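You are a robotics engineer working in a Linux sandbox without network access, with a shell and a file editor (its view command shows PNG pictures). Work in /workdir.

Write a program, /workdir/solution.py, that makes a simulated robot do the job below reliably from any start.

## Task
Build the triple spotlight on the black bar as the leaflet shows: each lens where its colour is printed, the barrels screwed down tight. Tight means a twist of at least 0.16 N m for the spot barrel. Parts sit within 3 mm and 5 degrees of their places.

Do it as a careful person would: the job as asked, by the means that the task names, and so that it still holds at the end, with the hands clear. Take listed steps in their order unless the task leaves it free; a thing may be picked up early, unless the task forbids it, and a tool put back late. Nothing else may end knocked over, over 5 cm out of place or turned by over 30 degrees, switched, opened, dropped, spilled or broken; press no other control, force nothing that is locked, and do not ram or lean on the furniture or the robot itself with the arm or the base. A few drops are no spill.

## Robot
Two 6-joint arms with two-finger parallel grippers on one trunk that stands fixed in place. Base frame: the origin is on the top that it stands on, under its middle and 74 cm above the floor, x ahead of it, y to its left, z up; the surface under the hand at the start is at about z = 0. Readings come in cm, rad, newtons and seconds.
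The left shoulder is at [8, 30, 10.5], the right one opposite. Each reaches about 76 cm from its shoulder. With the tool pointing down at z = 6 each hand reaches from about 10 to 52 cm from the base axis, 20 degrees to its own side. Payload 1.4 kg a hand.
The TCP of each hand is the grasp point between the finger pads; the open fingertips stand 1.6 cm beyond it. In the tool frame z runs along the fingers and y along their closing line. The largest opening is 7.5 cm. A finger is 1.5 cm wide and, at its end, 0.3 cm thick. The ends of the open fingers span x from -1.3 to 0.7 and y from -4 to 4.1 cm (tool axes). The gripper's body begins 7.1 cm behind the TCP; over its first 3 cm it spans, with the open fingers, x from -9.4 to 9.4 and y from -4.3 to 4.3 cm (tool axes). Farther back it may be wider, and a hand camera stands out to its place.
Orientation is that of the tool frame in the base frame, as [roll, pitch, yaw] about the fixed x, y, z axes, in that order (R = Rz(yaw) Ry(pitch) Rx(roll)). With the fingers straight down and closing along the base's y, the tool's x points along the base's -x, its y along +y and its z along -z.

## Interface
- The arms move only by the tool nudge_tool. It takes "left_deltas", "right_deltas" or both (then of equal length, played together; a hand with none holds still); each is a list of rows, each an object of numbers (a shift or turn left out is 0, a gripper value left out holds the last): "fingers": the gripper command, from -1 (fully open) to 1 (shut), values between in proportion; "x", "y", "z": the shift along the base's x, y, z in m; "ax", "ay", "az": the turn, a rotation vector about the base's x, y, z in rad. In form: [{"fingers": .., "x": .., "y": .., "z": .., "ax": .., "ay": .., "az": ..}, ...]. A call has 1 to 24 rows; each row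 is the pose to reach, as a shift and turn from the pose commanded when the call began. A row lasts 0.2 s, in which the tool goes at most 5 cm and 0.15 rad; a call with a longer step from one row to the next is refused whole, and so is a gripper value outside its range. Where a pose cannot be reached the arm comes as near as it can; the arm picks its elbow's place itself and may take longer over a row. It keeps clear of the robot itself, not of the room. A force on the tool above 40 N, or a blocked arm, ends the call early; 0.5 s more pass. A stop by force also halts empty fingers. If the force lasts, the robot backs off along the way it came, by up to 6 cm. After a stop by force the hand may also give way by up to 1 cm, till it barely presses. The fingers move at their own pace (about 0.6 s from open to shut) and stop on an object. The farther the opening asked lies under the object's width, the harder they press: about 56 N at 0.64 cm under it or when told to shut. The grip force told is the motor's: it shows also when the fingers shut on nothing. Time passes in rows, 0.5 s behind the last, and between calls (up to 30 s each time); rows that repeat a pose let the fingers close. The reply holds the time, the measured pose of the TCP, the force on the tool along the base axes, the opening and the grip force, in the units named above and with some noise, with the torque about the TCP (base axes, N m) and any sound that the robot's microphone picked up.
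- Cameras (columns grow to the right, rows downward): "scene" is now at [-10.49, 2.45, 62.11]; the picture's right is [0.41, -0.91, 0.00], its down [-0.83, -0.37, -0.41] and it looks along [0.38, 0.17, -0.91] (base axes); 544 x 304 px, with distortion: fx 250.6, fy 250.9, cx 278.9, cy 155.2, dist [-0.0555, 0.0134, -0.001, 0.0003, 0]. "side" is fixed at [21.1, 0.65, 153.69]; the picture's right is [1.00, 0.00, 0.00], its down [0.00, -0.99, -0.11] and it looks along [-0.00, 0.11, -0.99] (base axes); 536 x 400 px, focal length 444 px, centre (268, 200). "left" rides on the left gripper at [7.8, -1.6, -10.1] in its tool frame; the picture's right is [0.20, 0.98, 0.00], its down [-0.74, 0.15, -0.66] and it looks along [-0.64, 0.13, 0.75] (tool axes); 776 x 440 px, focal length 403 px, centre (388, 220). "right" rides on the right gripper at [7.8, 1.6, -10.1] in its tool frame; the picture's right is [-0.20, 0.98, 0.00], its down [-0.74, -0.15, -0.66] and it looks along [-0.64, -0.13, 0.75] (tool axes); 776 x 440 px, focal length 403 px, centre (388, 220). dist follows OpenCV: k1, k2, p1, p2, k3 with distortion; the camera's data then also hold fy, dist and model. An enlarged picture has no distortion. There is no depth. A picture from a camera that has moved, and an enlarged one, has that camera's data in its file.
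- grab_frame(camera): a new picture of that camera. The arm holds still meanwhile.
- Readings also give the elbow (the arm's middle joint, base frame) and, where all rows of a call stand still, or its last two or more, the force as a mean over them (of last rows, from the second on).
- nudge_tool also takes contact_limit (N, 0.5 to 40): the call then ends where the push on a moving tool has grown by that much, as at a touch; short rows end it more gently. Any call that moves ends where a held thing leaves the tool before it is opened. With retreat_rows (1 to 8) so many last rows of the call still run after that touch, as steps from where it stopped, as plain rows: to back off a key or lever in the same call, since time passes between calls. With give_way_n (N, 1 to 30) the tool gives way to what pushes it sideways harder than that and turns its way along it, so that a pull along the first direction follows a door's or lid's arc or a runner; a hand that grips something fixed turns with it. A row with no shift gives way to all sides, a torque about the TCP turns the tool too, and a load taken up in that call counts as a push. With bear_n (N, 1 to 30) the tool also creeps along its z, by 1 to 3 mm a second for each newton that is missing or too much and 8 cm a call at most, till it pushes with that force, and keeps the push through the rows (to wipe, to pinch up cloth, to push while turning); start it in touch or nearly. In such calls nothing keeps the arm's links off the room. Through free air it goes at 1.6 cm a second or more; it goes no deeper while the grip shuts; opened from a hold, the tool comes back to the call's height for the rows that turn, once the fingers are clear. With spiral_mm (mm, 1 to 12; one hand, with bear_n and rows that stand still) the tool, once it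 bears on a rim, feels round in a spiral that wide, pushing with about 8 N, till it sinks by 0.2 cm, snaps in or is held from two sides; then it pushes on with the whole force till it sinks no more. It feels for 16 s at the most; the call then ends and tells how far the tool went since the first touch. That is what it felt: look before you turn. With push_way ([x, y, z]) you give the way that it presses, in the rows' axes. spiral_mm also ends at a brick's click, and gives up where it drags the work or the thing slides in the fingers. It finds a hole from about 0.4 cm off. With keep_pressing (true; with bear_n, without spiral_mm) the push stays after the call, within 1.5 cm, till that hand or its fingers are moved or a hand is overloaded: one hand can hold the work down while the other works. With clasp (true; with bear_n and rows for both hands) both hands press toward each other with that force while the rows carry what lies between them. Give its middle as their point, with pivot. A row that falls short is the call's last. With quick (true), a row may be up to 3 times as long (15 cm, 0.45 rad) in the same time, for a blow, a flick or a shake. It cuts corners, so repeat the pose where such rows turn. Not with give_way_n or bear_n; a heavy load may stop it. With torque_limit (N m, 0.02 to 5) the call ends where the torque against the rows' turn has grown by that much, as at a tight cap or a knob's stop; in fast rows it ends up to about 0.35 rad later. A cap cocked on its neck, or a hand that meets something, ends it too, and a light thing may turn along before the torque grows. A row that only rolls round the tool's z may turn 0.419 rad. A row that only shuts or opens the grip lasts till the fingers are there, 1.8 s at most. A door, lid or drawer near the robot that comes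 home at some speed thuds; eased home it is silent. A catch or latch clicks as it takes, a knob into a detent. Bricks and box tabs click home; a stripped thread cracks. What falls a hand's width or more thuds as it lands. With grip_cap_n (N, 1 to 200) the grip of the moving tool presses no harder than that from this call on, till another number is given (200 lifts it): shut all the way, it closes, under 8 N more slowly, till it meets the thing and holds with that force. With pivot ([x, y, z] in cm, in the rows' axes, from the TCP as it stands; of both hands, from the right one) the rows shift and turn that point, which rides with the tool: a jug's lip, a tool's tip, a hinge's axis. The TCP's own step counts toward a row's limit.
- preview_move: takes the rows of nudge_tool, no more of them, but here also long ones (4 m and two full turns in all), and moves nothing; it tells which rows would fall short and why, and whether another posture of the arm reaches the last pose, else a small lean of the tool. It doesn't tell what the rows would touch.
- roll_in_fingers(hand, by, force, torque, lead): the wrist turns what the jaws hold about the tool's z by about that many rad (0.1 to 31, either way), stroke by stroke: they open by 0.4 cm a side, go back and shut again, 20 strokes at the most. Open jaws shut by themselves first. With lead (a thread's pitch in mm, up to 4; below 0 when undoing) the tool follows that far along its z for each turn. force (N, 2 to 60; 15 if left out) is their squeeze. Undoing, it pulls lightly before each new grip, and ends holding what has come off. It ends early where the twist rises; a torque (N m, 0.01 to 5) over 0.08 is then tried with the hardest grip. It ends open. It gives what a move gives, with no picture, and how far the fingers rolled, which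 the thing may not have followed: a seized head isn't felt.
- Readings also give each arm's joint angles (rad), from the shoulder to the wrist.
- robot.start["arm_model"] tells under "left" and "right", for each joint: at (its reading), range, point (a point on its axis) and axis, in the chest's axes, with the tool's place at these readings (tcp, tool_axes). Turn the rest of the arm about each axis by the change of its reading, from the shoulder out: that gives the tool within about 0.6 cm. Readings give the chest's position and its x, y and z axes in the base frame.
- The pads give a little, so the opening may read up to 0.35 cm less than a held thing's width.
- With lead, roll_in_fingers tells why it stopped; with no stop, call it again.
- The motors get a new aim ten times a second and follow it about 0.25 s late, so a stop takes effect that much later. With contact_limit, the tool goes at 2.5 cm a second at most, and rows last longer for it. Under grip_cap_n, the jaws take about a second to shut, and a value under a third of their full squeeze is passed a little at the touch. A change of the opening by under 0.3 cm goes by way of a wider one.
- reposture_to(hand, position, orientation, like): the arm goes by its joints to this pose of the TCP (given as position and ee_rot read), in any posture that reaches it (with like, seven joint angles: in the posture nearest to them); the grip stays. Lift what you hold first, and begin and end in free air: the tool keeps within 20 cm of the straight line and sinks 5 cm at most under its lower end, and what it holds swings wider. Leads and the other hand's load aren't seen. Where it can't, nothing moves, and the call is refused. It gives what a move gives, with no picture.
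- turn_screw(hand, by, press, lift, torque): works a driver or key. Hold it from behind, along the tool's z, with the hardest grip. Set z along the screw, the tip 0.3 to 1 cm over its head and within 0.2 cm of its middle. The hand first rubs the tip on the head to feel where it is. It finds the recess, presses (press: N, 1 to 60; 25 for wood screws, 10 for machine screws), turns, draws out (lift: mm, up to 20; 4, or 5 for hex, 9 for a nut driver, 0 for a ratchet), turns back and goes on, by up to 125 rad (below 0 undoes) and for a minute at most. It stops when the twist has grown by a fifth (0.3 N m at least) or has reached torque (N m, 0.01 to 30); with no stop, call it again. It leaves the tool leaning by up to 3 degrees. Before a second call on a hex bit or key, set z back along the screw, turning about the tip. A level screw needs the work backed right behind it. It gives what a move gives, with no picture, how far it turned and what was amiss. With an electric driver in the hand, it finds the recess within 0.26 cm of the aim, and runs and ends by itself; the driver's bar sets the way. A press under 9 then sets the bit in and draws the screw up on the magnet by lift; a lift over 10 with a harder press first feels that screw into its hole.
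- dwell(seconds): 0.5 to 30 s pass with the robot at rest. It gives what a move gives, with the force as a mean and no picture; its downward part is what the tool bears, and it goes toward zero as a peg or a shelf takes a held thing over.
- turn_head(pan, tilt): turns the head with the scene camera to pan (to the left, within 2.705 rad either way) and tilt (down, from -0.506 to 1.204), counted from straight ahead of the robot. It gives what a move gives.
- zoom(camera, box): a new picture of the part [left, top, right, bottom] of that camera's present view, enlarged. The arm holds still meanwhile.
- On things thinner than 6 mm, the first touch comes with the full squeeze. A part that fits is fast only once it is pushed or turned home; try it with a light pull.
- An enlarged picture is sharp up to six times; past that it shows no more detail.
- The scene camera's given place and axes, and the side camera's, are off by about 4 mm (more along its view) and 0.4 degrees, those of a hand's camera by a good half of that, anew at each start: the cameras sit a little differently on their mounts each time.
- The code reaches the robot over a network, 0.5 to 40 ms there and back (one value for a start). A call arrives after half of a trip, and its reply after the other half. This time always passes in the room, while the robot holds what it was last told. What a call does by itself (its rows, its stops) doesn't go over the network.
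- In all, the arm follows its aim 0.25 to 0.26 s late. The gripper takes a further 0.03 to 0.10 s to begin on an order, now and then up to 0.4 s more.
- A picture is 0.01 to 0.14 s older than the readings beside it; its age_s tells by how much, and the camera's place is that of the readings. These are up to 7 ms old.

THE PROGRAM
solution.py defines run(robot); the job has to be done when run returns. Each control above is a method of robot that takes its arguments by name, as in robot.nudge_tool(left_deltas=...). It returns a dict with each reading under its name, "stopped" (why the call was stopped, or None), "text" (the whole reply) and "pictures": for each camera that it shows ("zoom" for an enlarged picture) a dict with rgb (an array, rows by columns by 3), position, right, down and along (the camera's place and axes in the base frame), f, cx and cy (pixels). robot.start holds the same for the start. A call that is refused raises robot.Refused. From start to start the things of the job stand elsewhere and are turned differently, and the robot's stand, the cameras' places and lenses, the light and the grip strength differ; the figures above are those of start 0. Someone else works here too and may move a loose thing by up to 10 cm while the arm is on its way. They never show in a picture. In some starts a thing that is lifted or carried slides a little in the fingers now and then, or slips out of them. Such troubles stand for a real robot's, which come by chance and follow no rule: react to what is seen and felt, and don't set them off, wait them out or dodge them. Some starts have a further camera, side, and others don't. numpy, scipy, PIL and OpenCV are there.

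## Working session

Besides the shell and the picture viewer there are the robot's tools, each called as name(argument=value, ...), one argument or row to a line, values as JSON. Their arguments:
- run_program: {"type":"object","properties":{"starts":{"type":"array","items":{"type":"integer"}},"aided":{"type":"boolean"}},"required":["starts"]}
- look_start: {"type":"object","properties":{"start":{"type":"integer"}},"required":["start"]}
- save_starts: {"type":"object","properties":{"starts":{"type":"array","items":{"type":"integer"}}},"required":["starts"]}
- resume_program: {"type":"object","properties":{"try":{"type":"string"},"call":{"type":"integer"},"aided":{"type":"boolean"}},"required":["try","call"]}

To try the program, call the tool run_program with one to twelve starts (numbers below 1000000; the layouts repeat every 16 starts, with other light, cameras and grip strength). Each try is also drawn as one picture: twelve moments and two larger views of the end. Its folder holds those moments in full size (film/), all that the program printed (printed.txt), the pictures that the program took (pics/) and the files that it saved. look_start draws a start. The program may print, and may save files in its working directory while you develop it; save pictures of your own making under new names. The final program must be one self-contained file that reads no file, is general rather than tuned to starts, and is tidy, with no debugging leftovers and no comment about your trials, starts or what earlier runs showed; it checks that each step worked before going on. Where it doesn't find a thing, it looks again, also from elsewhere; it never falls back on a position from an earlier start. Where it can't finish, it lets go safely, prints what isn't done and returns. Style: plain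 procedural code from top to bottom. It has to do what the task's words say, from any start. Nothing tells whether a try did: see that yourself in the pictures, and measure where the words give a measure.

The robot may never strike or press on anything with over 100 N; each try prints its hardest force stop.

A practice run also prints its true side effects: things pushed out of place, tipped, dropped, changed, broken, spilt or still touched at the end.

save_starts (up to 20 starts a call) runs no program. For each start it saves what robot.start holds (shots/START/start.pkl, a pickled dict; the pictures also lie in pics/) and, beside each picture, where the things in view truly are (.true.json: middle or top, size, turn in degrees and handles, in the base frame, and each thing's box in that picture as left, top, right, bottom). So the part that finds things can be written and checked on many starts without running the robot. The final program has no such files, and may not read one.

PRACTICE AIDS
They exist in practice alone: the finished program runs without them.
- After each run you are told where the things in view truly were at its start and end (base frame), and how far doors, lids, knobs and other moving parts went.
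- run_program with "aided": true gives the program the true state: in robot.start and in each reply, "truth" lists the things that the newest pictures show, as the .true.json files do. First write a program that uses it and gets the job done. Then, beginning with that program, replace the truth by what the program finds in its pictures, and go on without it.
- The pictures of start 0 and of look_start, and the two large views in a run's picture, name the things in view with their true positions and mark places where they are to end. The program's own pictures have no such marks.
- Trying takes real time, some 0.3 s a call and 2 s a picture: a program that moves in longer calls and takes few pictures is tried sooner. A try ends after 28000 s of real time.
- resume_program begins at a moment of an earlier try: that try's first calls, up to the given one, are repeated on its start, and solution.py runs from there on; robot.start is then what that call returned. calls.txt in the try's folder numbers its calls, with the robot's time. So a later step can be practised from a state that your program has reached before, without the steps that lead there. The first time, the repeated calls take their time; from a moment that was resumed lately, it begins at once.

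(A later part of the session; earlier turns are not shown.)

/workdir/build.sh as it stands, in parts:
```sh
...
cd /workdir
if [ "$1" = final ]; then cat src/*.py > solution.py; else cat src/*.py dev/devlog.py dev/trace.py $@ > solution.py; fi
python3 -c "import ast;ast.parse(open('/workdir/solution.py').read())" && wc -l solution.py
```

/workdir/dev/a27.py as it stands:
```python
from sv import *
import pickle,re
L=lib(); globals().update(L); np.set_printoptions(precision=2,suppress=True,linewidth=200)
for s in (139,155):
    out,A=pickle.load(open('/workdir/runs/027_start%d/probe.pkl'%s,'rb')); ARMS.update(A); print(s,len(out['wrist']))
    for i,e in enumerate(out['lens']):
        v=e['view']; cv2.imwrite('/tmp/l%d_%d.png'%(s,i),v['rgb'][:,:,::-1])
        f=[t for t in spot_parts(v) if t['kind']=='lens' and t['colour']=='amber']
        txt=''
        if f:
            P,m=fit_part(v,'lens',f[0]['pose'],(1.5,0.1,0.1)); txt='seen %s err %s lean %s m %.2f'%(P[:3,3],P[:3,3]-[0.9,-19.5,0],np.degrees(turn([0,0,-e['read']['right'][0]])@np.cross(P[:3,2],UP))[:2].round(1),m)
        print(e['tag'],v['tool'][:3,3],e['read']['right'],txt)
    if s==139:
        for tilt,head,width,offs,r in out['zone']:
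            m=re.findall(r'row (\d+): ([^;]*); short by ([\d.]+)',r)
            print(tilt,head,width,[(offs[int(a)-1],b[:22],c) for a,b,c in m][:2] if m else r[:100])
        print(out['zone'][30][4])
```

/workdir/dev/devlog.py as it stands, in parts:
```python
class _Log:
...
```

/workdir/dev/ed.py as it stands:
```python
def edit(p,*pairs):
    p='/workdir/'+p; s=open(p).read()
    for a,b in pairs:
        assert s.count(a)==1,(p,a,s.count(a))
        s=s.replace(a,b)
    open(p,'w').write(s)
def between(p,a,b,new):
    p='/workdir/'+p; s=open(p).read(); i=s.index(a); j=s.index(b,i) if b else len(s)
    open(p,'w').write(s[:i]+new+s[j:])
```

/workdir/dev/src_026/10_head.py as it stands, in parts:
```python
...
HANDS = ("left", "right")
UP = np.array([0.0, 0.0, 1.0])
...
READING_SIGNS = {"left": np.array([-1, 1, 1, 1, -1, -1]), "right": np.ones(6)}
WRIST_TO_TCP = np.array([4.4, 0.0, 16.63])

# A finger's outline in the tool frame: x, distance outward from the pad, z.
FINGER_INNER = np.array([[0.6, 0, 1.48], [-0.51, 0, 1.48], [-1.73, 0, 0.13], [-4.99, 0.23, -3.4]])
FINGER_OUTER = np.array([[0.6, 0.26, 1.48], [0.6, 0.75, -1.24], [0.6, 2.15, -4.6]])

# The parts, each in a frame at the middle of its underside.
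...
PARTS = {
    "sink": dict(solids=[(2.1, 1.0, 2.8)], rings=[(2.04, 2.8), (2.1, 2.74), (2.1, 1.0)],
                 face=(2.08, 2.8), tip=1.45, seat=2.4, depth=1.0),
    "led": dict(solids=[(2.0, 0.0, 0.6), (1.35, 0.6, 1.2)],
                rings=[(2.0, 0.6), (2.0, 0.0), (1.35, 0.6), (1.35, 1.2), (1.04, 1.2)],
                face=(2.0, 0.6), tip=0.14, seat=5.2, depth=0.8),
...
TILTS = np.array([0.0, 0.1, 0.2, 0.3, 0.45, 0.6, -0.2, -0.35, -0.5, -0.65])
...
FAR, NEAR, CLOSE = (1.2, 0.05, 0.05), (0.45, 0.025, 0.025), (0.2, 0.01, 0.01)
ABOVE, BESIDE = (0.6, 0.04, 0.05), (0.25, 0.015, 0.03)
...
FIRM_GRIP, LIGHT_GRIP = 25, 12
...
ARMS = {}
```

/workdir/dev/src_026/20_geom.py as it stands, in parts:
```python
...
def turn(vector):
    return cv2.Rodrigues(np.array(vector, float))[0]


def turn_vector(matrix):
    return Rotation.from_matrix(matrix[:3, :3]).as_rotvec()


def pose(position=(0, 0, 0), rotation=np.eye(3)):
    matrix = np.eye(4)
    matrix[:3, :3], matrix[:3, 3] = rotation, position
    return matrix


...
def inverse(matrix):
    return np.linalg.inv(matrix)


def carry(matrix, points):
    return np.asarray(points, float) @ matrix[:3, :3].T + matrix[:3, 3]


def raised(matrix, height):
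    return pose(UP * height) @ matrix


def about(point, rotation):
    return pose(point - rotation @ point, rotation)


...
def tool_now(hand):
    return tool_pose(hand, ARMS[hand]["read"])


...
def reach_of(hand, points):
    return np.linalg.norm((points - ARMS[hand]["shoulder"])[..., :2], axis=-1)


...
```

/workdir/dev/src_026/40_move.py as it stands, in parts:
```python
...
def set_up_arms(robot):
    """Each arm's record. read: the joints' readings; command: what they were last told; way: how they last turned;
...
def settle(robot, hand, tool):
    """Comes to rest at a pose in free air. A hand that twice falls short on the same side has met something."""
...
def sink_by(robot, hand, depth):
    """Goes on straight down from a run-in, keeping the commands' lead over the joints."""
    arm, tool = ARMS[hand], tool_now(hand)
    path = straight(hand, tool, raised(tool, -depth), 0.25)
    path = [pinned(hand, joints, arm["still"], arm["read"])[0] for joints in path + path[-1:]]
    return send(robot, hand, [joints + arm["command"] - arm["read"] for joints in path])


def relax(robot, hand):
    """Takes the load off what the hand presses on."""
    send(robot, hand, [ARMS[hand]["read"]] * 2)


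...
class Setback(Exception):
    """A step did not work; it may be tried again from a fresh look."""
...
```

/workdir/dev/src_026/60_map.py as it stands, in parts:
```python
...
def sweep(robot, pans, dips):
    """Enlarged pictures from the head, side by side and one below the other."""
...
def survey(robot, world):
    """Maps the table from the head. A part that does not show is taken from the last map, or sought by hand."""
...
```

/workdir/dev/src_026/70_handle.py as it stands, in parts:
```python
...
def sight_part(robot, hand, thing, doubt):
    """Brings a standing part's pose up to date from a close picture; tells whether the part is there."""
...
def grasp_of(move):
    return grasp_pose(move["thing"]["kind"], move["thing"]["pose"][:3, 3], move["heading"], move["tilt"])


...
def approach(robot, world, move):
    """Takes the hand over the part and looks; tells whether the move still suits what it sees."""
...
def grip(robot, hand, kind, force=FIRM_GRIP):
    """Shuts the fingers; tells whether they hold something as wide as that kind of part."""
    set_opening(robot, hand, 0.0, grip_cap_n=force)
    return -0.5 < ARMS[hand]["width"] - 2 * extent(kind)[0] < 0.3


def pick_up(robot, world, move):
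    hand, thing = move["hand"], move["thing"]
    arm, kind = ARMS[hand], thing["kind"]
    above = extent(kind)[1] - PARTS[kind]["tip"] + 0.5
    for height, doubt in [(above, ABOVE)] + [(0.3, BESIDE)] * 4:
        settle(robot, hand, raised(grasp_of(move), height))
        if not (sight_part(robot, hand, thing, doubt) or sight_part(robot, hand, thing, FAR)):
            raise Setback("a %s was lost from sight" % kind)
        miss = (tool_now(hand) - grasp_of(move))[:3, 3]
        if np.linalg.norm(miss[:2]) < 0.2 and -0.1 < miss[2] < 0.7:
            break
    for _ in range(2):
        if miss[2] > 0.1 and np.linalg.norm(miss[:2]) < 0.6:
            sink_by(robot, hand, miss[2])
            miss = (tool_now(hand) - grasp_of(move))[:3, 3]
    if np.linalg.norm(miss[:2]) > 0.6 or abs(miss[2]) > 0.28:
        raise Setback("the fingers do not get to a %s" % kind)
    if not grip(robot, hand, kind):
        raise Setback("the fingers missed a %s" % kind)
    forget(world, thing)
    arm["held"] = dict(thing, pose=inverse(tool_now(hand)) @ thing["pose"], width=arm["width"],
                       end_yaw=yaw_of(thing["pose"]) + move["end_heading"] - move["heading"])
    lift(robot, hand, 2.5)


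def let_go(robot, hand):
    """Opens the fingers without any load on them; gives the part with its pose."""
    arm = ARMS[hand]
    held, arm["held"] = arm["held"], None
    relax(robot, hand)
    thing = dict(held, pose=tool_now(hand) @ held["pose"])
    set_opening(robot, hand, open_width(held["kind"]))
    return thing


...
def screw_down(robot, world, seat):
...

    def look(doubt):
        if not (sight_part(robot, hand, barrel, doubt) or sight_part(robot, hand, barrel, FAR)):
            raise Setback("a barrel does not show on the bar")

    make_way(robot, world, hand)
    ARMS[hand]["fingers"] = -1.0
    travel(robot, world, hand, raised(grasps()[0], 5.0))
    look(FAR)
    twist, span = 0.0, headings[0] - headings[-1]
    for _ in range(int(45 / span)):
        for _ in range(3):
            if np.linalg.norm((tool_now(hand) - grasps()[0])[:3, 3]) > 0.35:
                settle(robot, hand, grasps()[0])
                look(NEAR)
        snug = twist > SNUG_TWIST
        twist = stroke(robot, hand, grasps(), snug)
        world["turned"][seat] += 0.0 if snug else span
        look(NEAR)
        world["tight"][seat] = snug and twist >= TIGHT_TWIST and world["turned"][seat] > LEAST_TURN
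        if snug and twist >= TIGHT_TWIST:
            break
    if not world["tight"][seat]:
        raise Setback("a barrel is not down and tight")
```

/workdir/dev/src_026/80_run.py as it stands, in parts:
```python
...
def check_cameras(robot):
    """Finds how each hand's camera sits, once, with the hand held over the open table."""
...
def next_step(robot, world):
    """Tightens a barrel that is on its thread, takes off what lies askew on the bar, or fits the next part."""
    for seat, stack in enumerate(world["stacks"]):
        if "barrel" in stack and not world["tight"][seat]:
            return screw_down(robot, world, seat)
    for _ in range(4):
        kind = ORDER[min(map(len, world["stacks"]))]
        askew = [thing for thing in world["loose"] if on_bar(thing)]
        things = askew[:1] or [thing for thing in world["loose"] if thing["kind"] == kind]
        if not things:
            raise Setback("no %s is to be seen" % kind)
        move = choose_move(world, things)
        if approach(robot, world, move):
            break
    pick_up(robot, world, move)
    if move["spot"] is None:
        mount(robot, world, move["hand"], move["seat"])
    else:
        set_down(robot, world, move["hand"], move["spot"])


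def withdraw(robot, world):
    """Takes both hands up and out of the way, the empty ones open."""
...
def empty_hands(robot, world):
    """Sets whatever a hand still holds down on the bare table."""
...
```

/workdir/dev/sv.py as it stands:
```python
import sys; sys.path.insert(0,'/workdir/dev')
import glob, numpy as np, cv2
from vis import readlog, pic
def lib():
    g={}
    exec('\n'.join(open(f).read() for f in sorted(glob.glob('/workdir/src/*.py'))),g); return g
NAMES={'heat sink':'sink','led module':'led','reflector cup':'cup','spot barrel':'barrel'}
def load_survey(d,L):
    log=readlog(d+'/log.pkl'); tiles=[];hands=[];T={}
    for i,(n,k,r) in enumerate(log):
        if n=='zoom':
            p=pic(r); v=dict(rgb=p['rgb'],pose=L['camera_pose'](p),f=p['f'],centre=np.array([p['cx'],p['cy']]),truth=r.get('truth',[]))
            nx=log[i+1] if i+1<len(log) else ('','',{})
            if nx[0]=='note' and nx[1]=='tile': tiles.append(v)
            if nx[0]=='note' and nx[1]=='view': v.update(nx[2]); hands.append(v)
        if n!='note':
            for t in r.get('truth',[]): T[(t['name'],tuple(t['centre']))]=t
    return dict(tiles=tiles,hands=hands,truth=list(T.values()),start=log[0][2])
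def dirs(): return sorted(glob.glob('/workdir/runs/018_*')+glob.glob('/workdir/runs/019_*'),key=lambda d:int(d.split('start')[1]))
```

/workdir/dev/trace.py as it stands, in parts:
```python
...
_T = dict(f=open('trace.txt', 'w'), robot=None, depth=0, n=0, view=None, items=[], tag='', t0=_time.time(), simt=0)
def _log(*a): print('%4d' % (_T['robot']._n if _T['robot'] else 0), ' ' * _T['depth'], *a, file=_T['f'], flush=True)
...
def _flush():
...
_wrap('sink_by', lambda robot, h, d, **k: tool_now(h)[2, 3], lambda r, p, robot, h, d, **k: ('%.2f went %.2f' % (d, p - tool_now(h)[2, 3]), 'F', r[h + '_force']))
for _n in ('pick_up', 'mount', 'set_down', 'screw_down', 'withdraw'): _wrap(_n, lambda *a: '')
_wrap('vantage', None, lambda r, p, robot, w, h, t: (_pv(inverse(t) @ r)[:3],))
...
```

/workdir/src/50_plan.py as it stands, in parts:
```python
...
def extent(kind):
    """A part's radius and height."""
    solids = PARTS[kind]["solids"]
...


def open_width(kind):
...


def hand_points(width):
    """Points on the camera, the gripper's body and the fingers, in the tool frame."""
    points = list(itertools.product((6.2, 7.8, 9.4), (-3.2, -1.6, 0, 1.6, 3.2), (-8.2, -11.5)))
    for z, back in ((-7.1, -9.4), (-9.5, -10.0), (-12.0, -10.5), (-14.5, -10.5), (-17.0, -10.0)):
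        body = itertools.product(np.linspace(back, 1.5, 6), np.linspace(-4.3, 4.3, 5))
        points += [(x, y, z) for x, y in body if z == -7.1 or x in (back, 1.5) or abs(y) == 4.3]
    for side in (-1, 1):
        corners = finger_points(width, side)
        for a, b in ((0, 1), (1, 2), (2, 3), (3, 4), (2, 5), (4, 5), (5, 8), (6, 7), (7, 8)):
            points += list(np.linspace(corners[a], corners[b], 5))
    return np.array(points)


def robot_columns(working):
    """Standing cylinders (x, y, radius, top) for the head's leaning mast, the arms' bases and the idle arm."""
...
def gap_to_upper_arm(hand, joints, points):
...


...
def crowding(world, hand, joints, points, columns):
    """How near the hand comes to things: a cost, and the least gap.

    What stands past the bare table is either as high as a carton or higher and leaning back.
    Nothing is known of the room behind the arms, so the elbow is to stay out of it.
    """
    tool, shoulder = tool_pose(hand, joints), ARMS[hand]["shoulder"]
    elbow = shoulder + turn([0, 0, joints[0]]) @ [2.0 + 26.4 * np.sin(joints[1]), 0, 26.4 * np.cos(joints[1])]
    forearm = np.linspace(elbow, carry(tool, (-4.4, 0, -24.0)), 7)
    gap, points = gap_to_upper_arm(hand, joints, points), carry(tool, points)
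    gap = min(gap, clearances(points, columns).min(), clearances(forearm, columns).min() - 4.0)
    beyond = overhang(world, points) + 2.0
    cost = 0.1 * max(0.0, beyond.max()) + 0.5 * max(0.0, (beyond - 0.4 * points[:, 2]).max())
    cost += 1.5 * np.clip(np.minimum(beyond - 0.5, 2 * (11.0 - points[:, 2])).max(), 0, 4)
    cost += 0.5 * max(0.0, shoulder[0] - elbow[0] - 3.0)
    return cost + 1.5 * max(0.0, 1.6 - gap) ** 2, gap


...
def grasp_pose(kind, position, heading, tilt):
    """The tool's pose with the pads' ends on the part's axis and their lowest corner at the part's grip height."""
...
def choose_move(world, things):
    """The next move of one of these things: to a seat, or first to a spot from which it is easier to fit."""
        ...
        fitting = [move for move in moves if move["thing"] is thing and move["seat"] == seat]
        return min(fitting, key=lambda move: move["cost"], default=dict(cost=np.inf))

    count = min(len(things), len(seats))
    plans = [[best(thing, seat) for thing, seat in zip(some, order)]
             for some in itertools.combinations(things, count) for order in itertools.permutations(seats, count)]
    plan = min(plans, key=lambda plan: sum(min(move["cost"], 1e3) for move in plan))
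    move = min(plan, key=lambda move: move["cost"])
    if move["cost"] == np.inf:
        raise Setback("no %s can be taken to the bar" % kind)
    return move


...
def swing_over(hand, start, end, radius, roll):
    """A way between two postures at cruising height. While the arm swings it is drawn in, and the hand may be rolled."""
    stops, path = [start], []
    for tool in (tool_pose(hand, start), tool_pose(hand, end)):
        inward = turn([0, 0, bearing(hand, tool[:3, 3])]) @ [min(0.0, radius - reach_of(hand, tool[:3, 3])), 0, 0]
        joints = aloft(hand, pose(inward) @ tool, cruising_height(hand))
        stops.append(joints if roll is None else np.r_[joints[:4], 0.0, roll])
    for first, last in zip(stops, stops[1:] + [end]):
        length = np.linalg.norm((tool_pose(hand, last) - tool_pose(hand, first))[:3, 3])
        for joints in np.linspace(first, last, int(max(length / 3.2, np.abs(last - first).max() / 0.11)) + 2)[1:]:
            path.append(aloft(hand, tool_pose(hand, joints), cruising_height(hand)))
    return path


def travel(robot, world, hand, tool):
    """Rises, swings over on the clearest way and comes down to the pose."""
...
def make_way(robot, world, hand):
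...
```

```bash
cd /workdir; cat src/35_find.py; grep -n "^def " src/30_track.py; sed -n '/^def fit_part/,/^def /p;/^def locate/,/^def /p' src/30_track.py
```

```text
# ---------------------------------------------------------------- finding things in a picture

def ground_points(view, pixels, height):
    """Where the rays through the pixels meet a level plane."""
    rays = np.c_[(pixels - view["centre"]) / view["f"], np.ones(len(pixels))] @ view["pose"][:3, :3].T
    eye = view["pose"][:3, 3]
    return eye + rays * (eye[2] - height) / np.maximum(-rays[:, 2:], 0.3)


def shades(view):
    """Per pixel, how much warmer and how much lighter than the table it is, as logarithms."""
    if "shades" not in view:
        image = np.log(cv2.GaussianBlur(view["rgb"].astype(np.float32), (0, 0), 1.0) + 8)
        image = np.dstack([image[..., 0] - image[..., 2], image.mean(2)])
        brown = image[::4, ::4][np.abs(image[::4, ::4, 0] - 0.5) < 0.28]
        view["shades"] = (image - (np.median(brown, axis=0) if len(brown) > 200 else [0.5, 4.7])).astype(np.float32)
    return view["shades"]


def level_grid(low, high, step, height):
    x, y = np.meshgrid(np.arange(low[0], high[0], step), np.arange(low[1], high[1], step), indexing="ij")
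    return np.dstack([x, y, np.full(x.shape, height)])


def ring_centres(view, radius, height, step=0.15):
    """The places on the table over which a level circle of that size shows, each with its clarity."""
    rows, columns = view["rgb"].shape[:2]
    corners = ground_points(view, np.array([(0, 0), (columns, 0), (0, rows), (columns, rows)], float), height)
    low, high = np.maximum(corners.min(0)[:2], MAP_LOW), np.minimum(corners.max(0)[:2], MAP_HIGH)
    if (high - low).min() < 6:
        return []
    grid = level_grid(low, high, step, height)
    pixels = project(view, grid)
    field = direction_field(sample(view["rgb"], pixels), 1.1) * in_frame(view, pixels)[..., None]
    u, v = np.meshgrid(*[np.arange(-3, 3.01, step)] * 2)
    ring = np.exp(-((np.hypot(u, v) - radius) / step) ** 2)
    clarity = sum(cv2.filter2D(field[..., k], -1, ring / ring.sum() * wave(2 * np.arctan2(v, u)))
                  for k, wave in enumerate((np.cos, np.sin)))
    peaks = (clarity > 0.42) & (clarity == cv2.dilate(clarity, np.ones((9, 9))))
    return list(zip(grid[peaks] * [1, 1, 0], clarity[peaks]))


def probe(view, centre, radius, height, half_arc=3.06):
    """The shades along a level circle, or along the arc of it that faces the camera."""
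    toward = view["pose"][:2, 3] - centre[:2]
    angles = np.arctan2(toward[1], toward[0]) + np.linspace(-half_arc, half_arc, 40)
    points = centre + np.c_[radius * np.cos(angles), radius * np.sin(angles), np.full(40, height)]
    return sample(shades(view), project(view, points)[None])[0]


def looks_like(view, centre, look):
    for place, ranges in look.items():
        warmth, lightness = probe(view, centre, *place).T
        least, lower, middle, upper = np.percentile(lightness, (1, 25, 50, 75))
        measures = dict(warmth=np.median(warmth), lightness=middle, spread=upper - lower, dip=middle - least)
        if not all(low <= measures[name] <= high for name, (low, high) in ranges.items()):
            return False
    return True


def spot_parts(view):
    """The parts that stand on the table in this picture."""
    things = []
    for kind, part in PARTS.items():
        radius, height = part["face"]
        for centre, clarity in ring_centres(view, radius, height):
            whole = in_frame(view, project(view, centre + UP * height), radius * pixels_per_cm(view, centre))
            if whole and np.mean(np.abs(probe(view, centre, extent(kind)[0] + 1.2, 0.0)[:, 0]) < 0.21) > 0.3:
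                things += [dict(kind=kind, colour=colour, pose=upright(centre), clarity=clarity)
                           for (name, colour), look in LOOKS.items() if name == kind and looks_like(view, centre, look)]
    return distinct(things)


def distance(thing, other):
    return np.linalg.norm((thing["pose"] - other["pose"])[:2, 3])


def distinct(things):
    kept = []
    for thing in sorted(things, key=lambda thing: -thing["clarity"]):
        if all(distance(thing, other) > 3.5 for other in kept):
            kept.append(thing)
    return kept


def share_of_views(views, test, height, step):
    """A map of the table: the share of the pictures of each place in which its shade passes the test."""
    grid = level_grid(MAP_LOW, MAP_HIGH, step, height)
    passed, seen = np.zeros((2, *grid.shape[:2]), np.float32)
    for view in views:
        pixels = project(view, grid)
        passed += test(sample(shades(view), pixels)) & in_frame(view, pixels)
        seen += in_frame(view, pixels)
    return passed / np.maximum(seen, 1)


def spot_bar(views, step=0.5):
    """The pose of a dark oblong of the bar's size that has brass at its seats."""
    dark = share_of_views(views, lambda shade: (shade[..., 0] < -0.2) & (shade[..., 1] < 0), BAR_TOP, step)
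    brass = share_of_views(views, lambda shade: shade[..., 0] > 0.3, COLLAR_TOP, step)
    offsets = level_grid((-19, -19), (19.1, 19.1), step, 0.0)
    best = (-np.inf, None)
    for yaw in np.arange(0, np.pi, 0.04):
        x, y, _ = np.abs(offsets @ turn([0, 0, yaw])).transpose(2, 0, 1)
        outside = np.maximum(x - BAR_HALF_LENGTH, y - BAR_HALF_WIDTH)
        from_seat = np.hypot(np.minimum(x, np.abs(x - SEATS[2])), y)
        terms = ((dark, (outside < 0) & (from_seat > 3), 1.0), (dark, np.abs(outside - 1.6) < 1.0, -1.0),
                 (brass, np.abs(from_seat - 2.0) < 0.5, 0.5))
        match = sum(cv2.filter2D(layer, -1, weight * mask / mask.sum()) for layer, mask, weight in terms)
        if match.max() > best[0]:
            cell = np.array(np.unravel_index(match.argmax(), match.shape))
            best = (match.max(), upright((*(MAP_LOW + step * cell), 0), yaw))
    return best[1]


def printed_warmth(view, bar):
    """For each seat, how much warmer (amber) or colder (blue) than the bar the print beside it is."""
    strips = []
    for x in SEATS:
        strip = level_grid((-2.4, 2.8), (2.4, 3.95), 0.07, BAR_TOP).reshape(-1, 3)
        points = carry(bar, np.vstack([strip, strip * [1, -1, 1]]) + [x, 0, 0])
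        pixels = project(view, points)
        seen = in_frame(view, pixels) & ~hidden(points, view["pose"][:3, 3], solids_of("bar", bar), 0.25)
        strips.append(sample(shades(view), pixels[None])[0][seen, 0])
    if min(map(len, strips)) < 500:
        return np.zeros(len(SEATS))
    return np.array([np.percentile(strip, (8, 92)).sum() - 2 * np.median(strip) for strip in strips])


def shows_on_seat(view, bar, seat, kind, leeway):
    """Whether that kind of part is uppermost on a seat. A fitted barrel is not dark inside."""
    looks = [{place: ranges for place, ranges in look.items() if kind != "barrel" or place[0] > 2}
             for (name, _), look in LOOKS.items() if name == kind]
    places = level_grid((-leeway, -leeway), (leeway + 0.1, leeway + 0.1), 0.25, PARTS[kind]["seat"]).reshape(-1, 3)
    return any(looks_like(view, carry(bar, place + [SEATS[seat], 0, 0]), look) for place in places for look in looks)


def overhang_map(views):
    """For each square cm, how far it lies beyond the bare table: under the leaflet, a carton or past an edge."""
    bare = share_of_views(views, lambda shade: (np.abs(shade + [0.04, 0]) < [0.16, 0.65]).all(-1), 0.0, 1.0) > 0.1
    bare = cv2.morphologyEx(bare.astype(np.uint8), cv2.MORPH_OPEN, np.ones((3, 3)))
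    patches = ndimage.label(bare)[0]
    large = np.bincount(patches.ravel())[patches] > 60
    grid = level_grid(MAP_LOW, MAP_HIGH, 1.0, 0.0)
    robot = (clearances(grid.reshape(-1, 3), np.array(robot_columns(None))) < 2).reshape(bare.shape)
    bare = ndimage.distance_transform_edt(~(bare.astype(bool) & large | robot)) <= 5
    bare = ndimage.distance_transform_edt(ndimage.binary_fill_holes(bare)) > 5
    return (ndimage.distance_transform_edt(~bare) - ndimage.distance_transform_edt(bare)).astype(np.float32)


3:def circle(radius, height, centre=0.0, count=56):
10:def segment(start, end, count):
16:def flanks(radius, bottom, top, eye, centre=0.0, count=5):
24:def keyed_edges(kind, eye):
40:def bar_edges():
52:def edges_of(kind, eye):
61:def solids_of(kind, placed):
67:def hidden(points, eye, solids, margin):
81:def project(view, points):
86:def sample(image, pixels):
91:def in_frame(view, pixels, border=3):
95:def finger_points(width, side):
100:def behind_fingers(view, points):
113:def visible_edges(view, group, placed, blockers=()):
129:def finger_edges(width):
137:def edge_pixels(view, edges):
144:def direction_field(rgb, blur):
153:def agreement(field, pixels, normals):
159:def pixels_per_cm(view, point):
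163:def thinned(view, edges, spacing):
169:def rigid_moves(values, centre):
177:def agreements(view, edges, moves, blur):
189:def search_moves(view, edges, centre, spread):
207:def search_yaw(view, kind, placed, reach=np.pi / 2):
223:def edge_offsets(image, pixels, normals, reach):
238:def fit_edges(view, group, placed, expected, centre, spread, blockers=()):
267:def best_of(*fits):
271:def locate(view, group, expected, centre, doubt, blockers=()):
279:def fit_part(view, kind, expected, doubt, yaw_reach=0.0):
def locate(view, group, expected, centre, doubt, blockers=()):
    """The best pose of a group, and its merit. The doubt is that of its centre's place, of its lean and of its yaw."""
    spread = np.repeat(doubt, (3, 2, 1))
    moves = search_moves(view, visible_edges(view, group, expected, blockers), centre, spread)
    return best_of(*[fit_edges(view, group, move @ expected, expected, centre, spread, blockers)
                     for move in [np.eye(4), *moves]])


def fit_part(view, kind, expected, doubt, yaw_reach=0.0):
def fit_part(view, kind, expected, doubt, yaw_reach=0.0):
    """The same for one part, whose yaw may be off by as much as the given reach."""
    centre = carry(expected, (0, 0, 0.6 * extent(kind)[1]))
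    placed, merit = locate(view, alone(kind), expected, centre, doubt)
    if kind not in KEYED or not yaw_reach:
        return placed, merit
    placed = search_yaw(view, kind, placed, yaw_reach)
    expected = expected @ upright((0, 0, 0), yaw_of(inverse(expected) @ placed))
    return fit_edges(view, alone(kind), placed, expected, centre, np.repeat((*doubt[:2], 0.1), (3, 2, 1)))
```

```bash
cd /workdir/dev; python3 a27.py 2>&1 | cut -c1-200 | head -130; ls ../runs/026_start107/film | head -20
```

```text
139 4
(-0.35, 2.39, 3, 6) [ 6.45 -9.44 14.49] [ 1.78 -0.24  1.96  1.45  0.02 -1.52] seen [  3.5  -23.06   0.85] err [ 2.6  -3.56  0.85] lean [-1.4 -3.7] m 0.82
(-0.35, 2.39, 3, 2) [ -1.4  -17.37   4.27] [ 2.22  0.1   2.19  1.21  0.06 -0.16] 
(-0.5, 2.39, 1, 5) [ -0.13 -18.61   7.38] [ 2.22  0.11  2.12  1.4   0.08 -0.15] 
(-0.5, 2.39, 1, 1.5) [  0.01 -18.44   3.9 ] [ 2.22  0.18  2.2   1.25  0.09 -0.15] 
(-0.65, 2.39, 1, 1.5) [ -0.13 -18.33   3.84] [ 2.23  0.33  2.12  1.33  0.1  -0.13] seen [  3.98 -21.41   2.09] err [ 3.08 -1.91  2.09] lean [-0.3 -0.1] m 0.67
(0, 0.8, 2, 7) [ -0.57 -18.15   9.21] [ 1.8  -0.45  2.31  1.3  -0.    1.  ] seen [  3.53 -22.54   0.46] err [ 2.63 -3.04  0.46] lean [ 1.  -4.1] m 0.82
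(-0.2, 1.4, 2, 6) [ -0.99 -18.64  10.22] [ 1.83 -0.24  2.18  1.37 -0.13  0.39] 
(0, 3.9, 2, 7) [ -0.7  -18.16   9.34] [ 2.41 -0.56  2.35  1.35 -0.   -1.5 ] 
(-0.2, 3.4, 2, 6) [ -0.57 -18.22   8.27] [ 2.52 -0.34  2.32  1.29  0.15 -0.86] 
0 0.8 7.5 [(6, 'the arm would meet the', '0.5')]
0 0.8 5.2 [(6, 'the arm would meet the', '0.5')]
0 1.6 7.5 [(6, 'the arm would meet the', '0.3')]
0 1.6 5.2 [(6, 'the arm would meet the', '0.3')]
0 2.0 7.5 [(np.float64(3.5), 'the arm would meet the', '0.4')]
0 2.0 5.2 [(np.float64(3.5), 'the arm would meet the', '0.4')]
0 2.39 7.5 [(np.float64(4.5), 'the arm would meet the', '0.3')]
0 2.39 5.2 [(np.float64(4.5), 'the arm would meet the', '0.3')]
0 2.8 7.5 [(np.float64(0.5), 'the arm would meet the', '0.3')]
0 2.8 5.2 [(np.float64(0.5), 'the arm would meet the', '0.3')]
0 3.2 7.5 [(np.float64(0.0), 'the arm would meet the', '0.7')]
0 3.2 5.2 [(np.float64(0.0), 'the arm would meet the', '0.7')]
0 3.9 7.5 [(np.float64(3.0), 'the arm would meet the', '0.8')]
0 3.9 5.2 [(np.float64(3.0), 'the arm would meet the', '0.8')]
-0.2 0.8 7.5 [(6, 'the arm would meet the', '0.6')]
-0.2 0.8 5.2 [(6, 'the arm would meet the', '0.6')]
-0.2 1.6 7.5 [(6, 'the arm would meet the', '0.5')]
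-0.2 1.6 5.2 [(6, 'the arm would meet the', '0.5')]
-0.2 2.0 7.5 [(np.float64(1.0), 'the arm would meet the', '0.7')]
-0.2 2.0 5.2 [(np.float64(1.0), 'the arm would meet the', '0.7')]
-0.2 2.39 7.5 [(np.float64(2.0), 'the arm would meet the', '0.5')]
-0.2 2.39 5.2 [(np.float64(2.0), 'the arm would meet the', '0.5')]
-0.2 2.8 7.5 [(np.float64(0.5), 'the arm would meet the', '0.7')]
-0.2 2.8 5.2 [(np.float64(0.5), 'the arm would meet the', '0.7')]
-0.2 3.2 7.5 [(np.float64(-0.5), 'the arm would meet the', '0.4')]
-0.2 3.2 5.2 [(np.float64(-0.5), 'the arm would meet the', '0.4')]
-0.2 3.9 7.5 [(np.float64(3.0), 'the arm would meet the', '0.5')]
-0.2 3.9 5.2 [(np.float64(3.0), 'the arm would meet the', '0.5')]
-0.35 0.8 7.5 [(6, 'the arm would meet the', '0.7')]
-0.35 0.8 5.2 [(6, 'the arm would meet the', '0.7')]
-0.35 1.6 7.5 [(6, 'the arm would meet the', '0.7')]
-0.35 1.6 5.2 [(6, 'the arm would meet the', '0.7')]
-0.35 2.0 7.5 [(6, 'the arm would meet the', '0.5')]
-0.35 2.0 5.2 [(6, 'the arm would meet the', '0.5')]
-0.35 2.39 7.5 [(np.float64(0.0), 'the arm would meet the', '0.7')]
-0.35 2.39 5.2 [(np.float64(0.0), 'the arm would meet the', '0.7')]
-0.35 2.8 7.5 [(np.float64(-0.5), 'the arm would meet the', '0.7')]
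-0.35 2.8 5.2 [(np.float64(-0.5), 'the arm would meet the', '0.7')]
-0.35 3.2 7.5 [(np.float64(-1.0), 'the arm would meet the', '0.5')]
-0.35 3.2 5.2 [(np.float64(-1.0), 'the arm would meet the', '0.5')]
-0.35 3.9 7.5 [(np.float64(2.5), 'the arm would meet the', '0.7')]
-0.35 3.9 5.2 [(np.float64(2.5), 'the arm would meet the', '0.7')]
-0.5 0.8 7.5 [(6, 'the arm would meet the', '0.8')]
-0.5 0.8 5.2 [(6, 'the arm would meet the', '0.8')]
-0.5 1.6 7.5 [(6, 'the arm would meet the', '0.9')]
-0.5 1.6 5.2 [(6, 'the arm would meet the', '0.9')]
-0.5 2.0 7.5 [(6, 'the arm would meet the', '0.7')]
-0.5 2.0 5.2 [(6, 'the arm would meet the', '0.7')]
-0.5 2.39 7.5 [(np.float64(-2.0), 'the arm would meet the', '0.6')]
-0.5 2.39 5.2 [(np.float64(-2.0), 'the arm would meet the', '0.6')]
-0.5 2.8 7.5 [(np.float64(-1.5), 'the arm would meet the', '0.4')]
-0.5 2.8 5.2 [(np.float64(-1.5), 'the arm would meet the', '0.4')]
-0.5 3.2 7.5 [(np.float64(-1.5), 'the arm would meet the', '0.6')]
-0.5 3.2 5.2 [(np.float64(-1.5), 'the arm would meet the', '0.6')]
-0.5 3.9 7.5 [(np.float64(2.0), 'the arm would meet the', '0.7')]
-0.5 3.9 5.2 [(np.float64(2.0), 'the arm would meet the', '0.7')]
-0.65 0.8 7.5 [(6, 'the arm would meet the', '1.0')]
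-0.65 0.8 5.2 [(6, 'the arm would meet the', '1.0')]
-0.65 1.6 7.5 [(6, 'the arm would meet the', '1.1')]
-0.65 1.6 5.2 [(6, 'the arm would meet the', '1.1')]
-0.65 2.0 7.5 [(6, 'the arm would meet the', '0.9')]
-0.65 2.0 5.2 [(6, 'the arm would meet the', '0.9')]
-0.65 2.39 7.5 [(6, 'joint 4 at its end (1 ', '0.3')]
-0.65 2.39 5.2 [(6, 'joint 4 at its end (1 ', '0.3')]
-0.65 2.8 7.5 [(np.float64(-3.0), 'the arm would meet the', '0.7')]
-0.65 2.8 5.2 [(np.float64(-3.0), 'the arm would meet the', '0.7')]
-0.65 3.2 7.5 [(np.float64(-2.0), 'the arm would meet the', '0.4')]
-0.65 3.2 5.2 [(np.float64(-2.0), 'the arm would meet the', '0.4')]
-0.65 3.9 7.5 [(np.float64(1.5), 'joint 1 at its end (1 ', '0.8')]
-0.65 3.9 5.2 [(np.float64(1.5), 'joint 1 at its end (1 ', '0.8')]
right hand would fall short: row 1, 2, 3, 4, 5, 6, 7, 8, 9, 10, 11, 12, 13, 14, 15, 16, 17, 18, 19, 20, 21, 22, 23, 24 (row 1: the arm would meet the robot's body; short by 0.7 cm and 0.593 rad; no cl
155 4
(-0.35, 2.39, 3, 6) [  2.97 -14.35  14.55] [ 1.81 -0.23  1.95  1.46 -0.03 -0.29] 
(-0.35, 2.39, 3, 2) [ -1.65 -17.18   4.19] [ 2.22  0.1   2.19  1.2   0.06 -0.16] 
(-0.5, 2.39, 1, 5) [ -0.23 -18.34   7.3 ] [ 2.22  0.13  2.11  1.4   0.09 -0.15] 
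(-0.5, 2.39, 1, 1.5) [ -0.18 -18.39   3.79] [ 2.22  0.18  2.2   1.25  0.09 -0.15] 
(-0.65, 2.39, 1, 1.5) [ -0.38 -18.19   3.71] [ 2.23  0.34  2.11  1.33  0.1  -0.13] 
(0, 0.8, 2, 7) [ -0.71 -18.02   9.21] [ 1.81 -0.44  2.3   1.3   0.01  1.01] seen [  3.54 -22.39   0.46] err [ 2.64 -2.89  0.46] lean [ 0.7 -3.6] m 0.78
(-0.2, 1.4, 2, 6) [ -0.74 -18.1    9.99] [ 1.84 -0.23  2.18  1.35 -0.09  0.42] 
(0, 3.9, 2, 7) [ -0.74 -18.1    8.78] [ 2.42 -0.53  2.36  1.33  0.01 -1.48] 
(-0.2, 3.4, 2, 6) [ -0.9  -18.2    8.22] [ 2.53 -0.33  2.32  1.28  0.15 -0.85] 
00_0s.png
01_33s.png
02_88s.png
03_136s.png
04_200s.png
05_273s.png
06_380s.png
07_531s.png
08_734s.png
09_834s.png
10_923s.png
11_1049s.png
```

View /workdir/runs/027_start139/film.png

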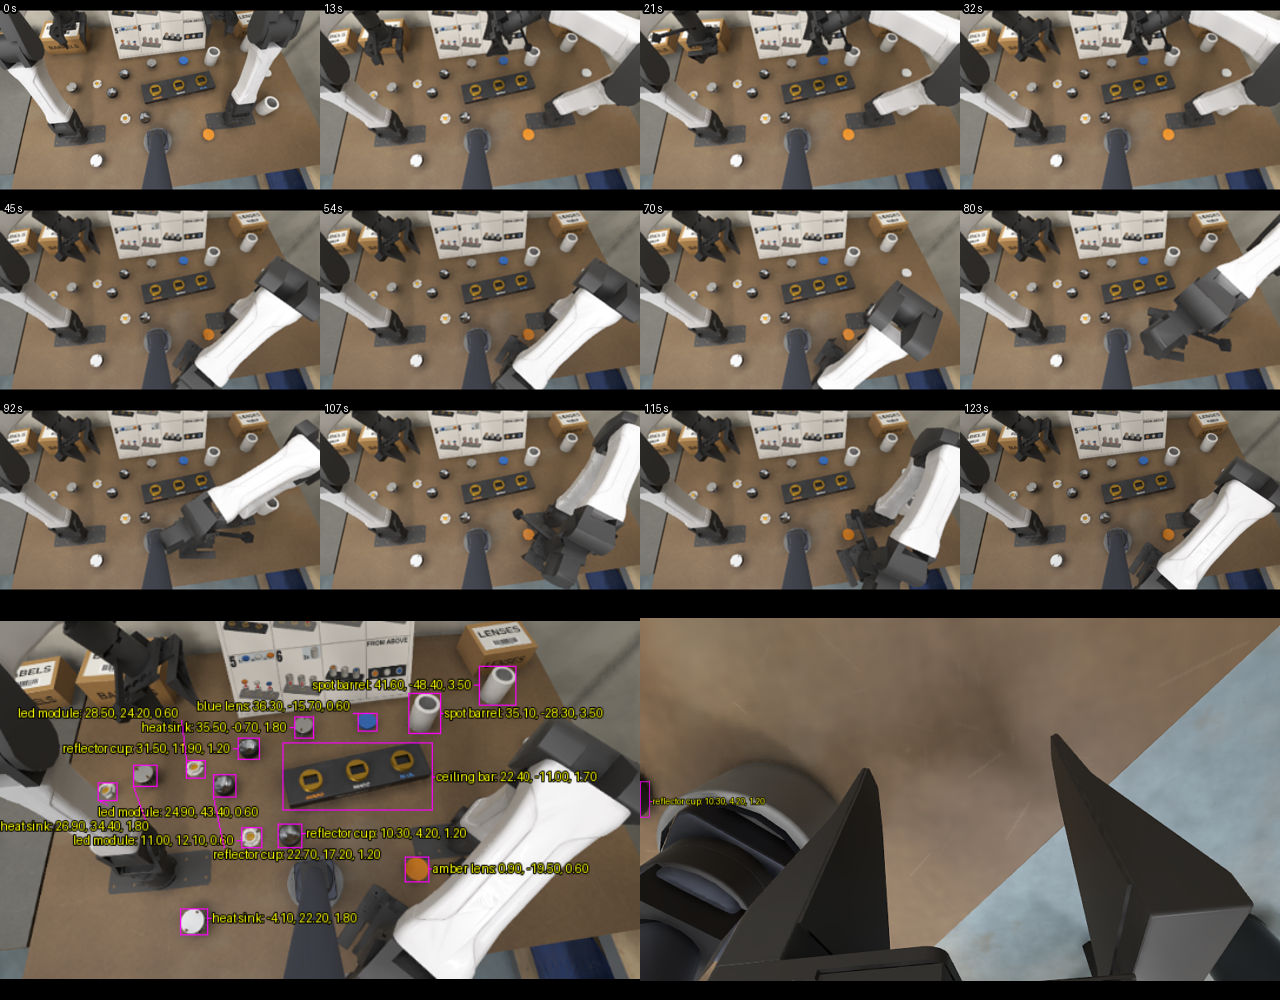

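```bash
cd /workdir/runs; for r in 026_start95 026_start106 026_start88 026_start123; do echo == $r; grep -B6 "do not get to" $r/trace.txt | cut -c1-190 | head -16; done; cd ..; python3 - <<'E'
import re,glob,numpy as np
rows=[]
for f in glob.glob('runs/026_*/trace.txt'):
    ctx=None
    for l in open(f):
        if re.search(r' (pick_up|mount|set_down) *$',l): ctx=l.split()[1]
        m=re.search(r'sink_by ([-\d.]+) went ([-\d.]+)',l)
        if m and ctx=='pick_up': rows.append((float(m[1]),float(m[2])))
rows=np.array(rows); d=rows[:,1]-rows[:,0]; print(len(rows),np.percentile(d,[0,2,10,25,50,75,90,98,100]).round(2))
for lo,hi in((0,.2),(.2,.3),(.3,.45),(.45,1)):
    k=(rows[:,0]>=lo)&(rows[:,0]<hi); print(lo,hi,k.sum(),np.percentile(d[k],[0,10,50,90,100]).round(2))
E
```

```text
== 026_start95
 237  approach True
 237  pick_up 
 239   sight_part True [cup 0.95,cup 0.98] change [ 0.   2.3 -0.   0.  -0.  -0. ] bias [ 2.2  7.3 -0.6  1.7  6.1 -0.8]
 241   sight_part True [cup 0.97] change [ 0.4 -0.1 -0.   0.   0.  -0. ] bias [ 2.3  7.3 -0.6  1.7  6.1 -1.2]
 243   sight_part True [cup 0.97] change [ 0.1  0.1 -0.  -0.  -0.   0. ] bias [ 2.3  7.3 -0.6  1.7  6.1 -1. ]
 244   sink_by 0.42 went 0.77 F [0.3, 0.3, 1.4]
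 244   !! pick_up the fingers do not get to a cup []
--
 367  approach True
 367  pick_up 
 369   sight_part True [cup 0.95,cup 0.99] change [-2.4  2.4 -0.  -0.   0.  -0. ] bias [-1.3  0.4  0.  -0.  -0.  -2.8]
 371   sight_part True [cup 0.97] change [-0.4  0.  -0.  -0.   0.  -0. ] bias [-1.3  0.3  0.  -0.  -0.  -2.7]
 373   sight_part True [cup 0.97] change [ 0.2 -0.3  0.  -0.   0.  -0. ] bias [-1.3  0.3  0.  -0.  -0.  -2.8]
 374   sink_by 0.32 went 0.62 F [0.2, 1.3, 0.9]
 374   !! pick_up the fingers do not get to a cup []
== 026_start106
  49  approach True
  49  pick_up 
  52   sight_part True [sink 0.88,sink 0.93] change [-0.7  4.   0.   0.  -0.   0.9] bias [-2.2  3.2  0.   0.   0.   0.6]
  54   sight_part True [sink 0.99] change [-0.1  0.2 -0.  -0.  -0.  -0.2] bias [-2.   3.4  0.   0.   0.   0. ]
  55   sink_by 0.17 went 0.02 F [0.0, -0.8, 0.6]
  56   sink_by 0.15 went 0.56 F [0.8, -0.9, 0.8]
  56   !! pick_up the fingers do not get to a sink []
--
 153   sight_part True [sink 0.93] change [ 1.   4.9  0.   0.  -0.   2.9] bias [-0.4  4.  -0.1  0.3  1.8 -6.2]
 153  approach True
 153  pick_up 
 156   sight_part True [sink 0.90,sink 0.95] change [-0.6 -0.1  0.   0.   0.   0.2] bias [-0.4  4.  -0.1  0.3  1.8 -7.1]
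 158   sight_part True [sink 0.98] change [-0.3  0.1 -0.  -0.  -0.  -0. ] bias [-0.5  3.9 -0.1  0.3  1.8 -6.7]
 159   sink_by 0.50 went 1.11 F [0.2, 0.2, 0.5]
 159   !! pick_up the fingers do not get to a sink []
== 026_start88
 293   sight_part True [cup 0.97] change [ 2.5 -0.9  0.  -0.   0.  -0. ] bias [-0.9 -1.  -0.1  0.2 -0.  -2.4]
 293  approach True
 293  pick_up 
 295   sight_part True [cup 0.93,cup 0.98] change [-1.6  1.   0.   0.  -0.  -0. ] bias [-0.7 -1.6 -0.1  0.2 -0.  -3.1]
 297   sight_part True [cup 0.99] change [-0.4  0.  -0.   0.  -0.  -0. ] bias [-0.7 -1.6 -0.1  0.2 -0.  -3.3]
 298   sink_by 0.31 went 0.59 F [0.2, 0.3, 0.9]
 298   !! pick_up the fingers do not get to a cup []
== 026_start123
 227   sight_part True [cup 0.98] change [ 0.6  0.5  0.  -0.  -0.  -0. ] bias [ 2.2 -0.9  0.1 -0.6 -0.7  0.6]
 227  approach True
 227  pick_up 
 229   sight_part True [cup 0.96,cup 1.00] change [ 0.4 -0.7 -0.  -0.   0.  -0. ] bias [ 2.2 -1.   0.1 -0.6 -0.7  0.1]
 231   sight_part True [cup 0.99] change [-0.  -0.3 -0.   0.  -0.  -0. ] bias [ 2.2 -1.   0.1 -0.6 -0.7  0.3]
 232   sink_by 0.25 went 0.56 F [0.3, -0.7, 1.1]
 232   !! pick_up the fingers do not get to a cup []
207 [-0.54 -0.32 -0.13 -0.06  0.    0.07  0.15  0.31  0.61]
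0 0.2 50 [-0.15 -0.14  0.    0.15  0.41]
0.2 0.3 57 [-0.17 -0.11 -0.01  0.19  0.31]
0.3 0.45 79 [-0.36 -0.13  0.02  0.15  0.53]
0.45 1 21 [-0.54 -0.43  0.05  0.15  0.61]
```

```bash
cd /workdir/dev; python3 - <<'E'
from ed import *
edit('src/10_head.py',
("""WRIST_TO_TCP = np.array([4.4, 0.0, 16.63])
""","""WRIST_TO_TCP = np.array([4.4, 0.0, 16.63])

# Points on the motor that stands out from the wrist, in the tool frame of a hand that is neither yawed nor rolled.
WRIST_MOTOR = np.array([(x, 3.2 * np.cos(angle), 3.2 * np.sin(angle)) for x in (-2.5, -5.6, -8.8)
                        for angle in np.arange(8) * np.pi / 4]) - WRIST_TO_TCP
"""))
edit('src/50_plan.py',
("((-7.1, -9.4), (-9.5, -10.0), (-12.0, -10.5), (-14.5, -10.5), (-17.0, -10.0))",
 "((-7.1, -9.4), (-9.5, -9.6), (-12.0, -9.0), (-14.5, -8.5), (-17.0, -8.5))"),
("""    gap, points = gap_to_upper_arm(hand, joints, points), carry(tool, points)
""","""    wrist = tool @ about(-WRIST_TO_TCP, turn([0, 0, -joints[5]]) @ turn([-joints[4], 0, 0]))
    gap, points = gap_to_upper_arm(hand, joints, points), np.vstack([carry(tool, points), carry(wrist, WRIST_MOTOR)])
"""),
('"""A way between two postures at cruising height. While the arm swings it is drawn in, and the hand may be rolled."""',
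 '"""A way between two postures at cruising height. The arm is drawn in to swing, and the hand may be rolled."""'),
("""    \"\"\"The next move of one of these things: to a seat, or first to a spot from which it is easier to fit.\"\"\"""",
 """    \"\"\"The next move of one of these things, if any: to a seat, or first to a spot from which it is easier to fit.\"\"\""""),
("""    if move["cost"] == np.inf:
        raise Setback("no %s can be taken to the bar" % kind)
    return move
""","""    return move if move["cost"] < np.inf else None
"""))
between('src/70_handle.py','def pick_up(','    if not grip(robot, hand, kind):','''def keep_in_sight(robot, hand, thing, doubt):
    if not (sight_part(robot, hand, thing, doubt) or sight_part(robot, hand, thing, FAR)):
        raise Setback("a %s was lost from sight" % thing["kind"])


def close_in(robot, move):
    """Brings the open fingers down round the part; tells whether they have got to the grasp."""
    hand = move["hand"]
    for _ in range(4):
        settle(robot, hand, raised(grasp_of(move), 0.3))
        keep_in_sight(robot, hand, move["thing"], BESIDE)
        miss = (tool_now(hand) - grasp_of(move))[:3, 3]
        if np.linalg.norm(miss[:2]) < 0.2 and -0.1 < miss[2] < 0.7:
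            break
    for _ in range(2):
        if miss[2] > 0.1 and np.linalg.norm(miss[:2]) < 0.6:
            sink_by(robot, hand, miss[2])
            miss = (tool_now(hand) - grasp_of(move))[:3, 3]
    return np.linalg.norm(miss[:2]) < 0.6 and abs(miss[2]) < 0.28


def pick_up(robot, world, move):
    hand, thing = move["hand"], move["thing"]
    arm, kind = ARMS[hand], thing["kind"]
    settle(robot, hand, raised(grasp_of(move), extent(kind)[1] - PARTS[kind]["tip"] + 0.5))
    keep_in_sight(robot, hand, thing, ABOVE)
    if not any(close_in(robot, move) for _ in range(3)):
        raise Setback("the fingers do not get to a %s" % kind)
''')
edit('src/70_handle.py',
('''def let_go(robot, hand):''','''def draw_out(robot, world, things):
    """Pinches the rim of a part that stands too near an arm's base to be gripped, and slides it away from there."""
    thing, hand = min(itertools.product(things, HANDS), key=lambda pair: reach_of(pair[1], pair[0]["pose"][:3, 3]))
    kind, place = thing["kind"], thing["pose"][:3, 3]
    if reach_of(hand, place) > 16:
        raise Setback("no %s can be taken to the bar" % kind)
    x, y, _, _ = min(robot_columns(hand), key=lambda column: np.linalg.norm(place[:2] - column[:2]) - column[2])
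    heading, low = np.arctan2(place[1] - y, place[0] - x), -0.6 * PARTS[kind]["tip"]
    outward = turn([0, 0, heading])[:, 0]

    def beside(gap, height):
        return grasp_pose(kind, thing["pose"][:3, 3] + gap * outward + height * UP, heading, TILTS.min())

    make_way(robot, world, hand)
    ARMS[hand]["fingers"] = 1 - open_width(kind) / 3.75
    travel(robot, world, hand, beside(4.5, 3.5))
    for gap, height, doubt in ((4.0, 2.5, FAR), (3.0, 0.6, ABOVE), (3.0, low + 0.1, BESIDE)):
        settle(robot, hand, beside(gap, height))
        keep_in_sight(robot, hand, thing, doubt)
    glide(robot, hand, beside(0.0, low), 0.5)
    keep_in_sight(robot, hand, thing, BESIDE)
    set_opening(robot, hand, 0.0, grip_cap_n=LIGHT_GRIP)
    if ARMS[hand]["width"] < extent(kind)[0]:
        raise Setback("the fingers missed a %s" % kind)
    glide(robot, hand, pose(7.5 * outward + 0.3 * UP) @ tool_now(hand), 0.5)
    set_opening(robot, hand, open_width(kind))
    thing["pose"] = pose(7.5 * outward) @ thing["pose"]
    keep_in_sight(robot, hand, thing, FAR)


def let_go(robot, hand):'''),
('''    def look(doubt):
        if not (sight_part(robot, hand, barrel, doubt) or sight_part(robot, hand, barrel, FAR)):
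            raise Setback("a barrel does not show on the bar")

''',''),
("    look(FAR)\n","    keep_in_sight(robot, hand, barrel, FAR)\n"),
("                look(NEAR)\n        snug","                keep_in_sight(robot, hand, barrel, NEAR)\n        snug"),
("        look(NEAR)\n        world[\"tight\"]","        keep_in_sight(robot, hand, barrel, NEAR)\n        world[\"tight\"]"))
edit('src/80_run.py',
("""        move = choose_move(world, things)
""","""        move = choose_move(world, things)
        if move is None:
            return draw_out(robot, world, things)
"""))
edit('dev/trace.py',("('pick_up', 'mount',","('draw_out', 'pick_up', 'mount',"))
E
cat > p28.py <<'E'


def run(robot):
    import re
    robot = _Log(robot); _T['robot'] = robot
    def where(): return [t['centre'] for t in robot._last.get('truth', []) if t['name'] == 'amber lens']
    global glide, set_opening
    g0, o0 = glide, set_opening
    def glide(robot, hand, tool, *a, **k):
        r = g0(robot, hand, tool, *a, **k); _log('glide miss', (tool_now(hand) - tool)[:3, 3], 'turn', turn_vector(tool_now(hand) @ inverse(tool)), 'j', ARMS[hand]['read'], 'F', r[hand + '_force'], where()); return r
    def set_opening(robot, hand, w, **k):
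        r = o0(robot, hand, w, **k); _log('opening', w, ARMS[hand]['width'], where()); return r
    set_up_arms(robot)
    world = dict(loose=[], bar=None, colours=None, stacks=[[], [], []], turned=[0.0] * 3, tight=[False] * 3,
                 overhang=np.full((1, 1), -10, np.float32), setbacks=0)
    world["first views"] = sweep(robot, (1.15, -1.15), (-0.29, 0.0))
    try:
        check_cameras(robot); withdraw(robot, world); survey(robot, world)
        world['stacks'] = [['sink', 'led', 'cup'] for _ in range(3)]
        for k in range(7):
            things = [t for t in world['loose'] if t['colour'] == 'amber']
            move = choose_move(world, things)
            if move is None:
                try: draw_out(robot, world, things)
                except Setback as e: print('draw', e); relax(robot, 'right'); set_opening(robot, 'right', 6.6)
            elif approach(robot, world, move):
                pick_up(robot, world, move); print('picked', where()); break
        empty_hands(robot, world); withdraw(robot, world)
    except (Setback, robot.Refused) as e: print('A', e)
    _flush()
E
cd ..; ./build.sh dev/p28.py; awk 'length>120' src/*.py; ls /tmp/surveys.pkl
```

```text
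1993 solution.py
/tmp/surveys.pkl
```

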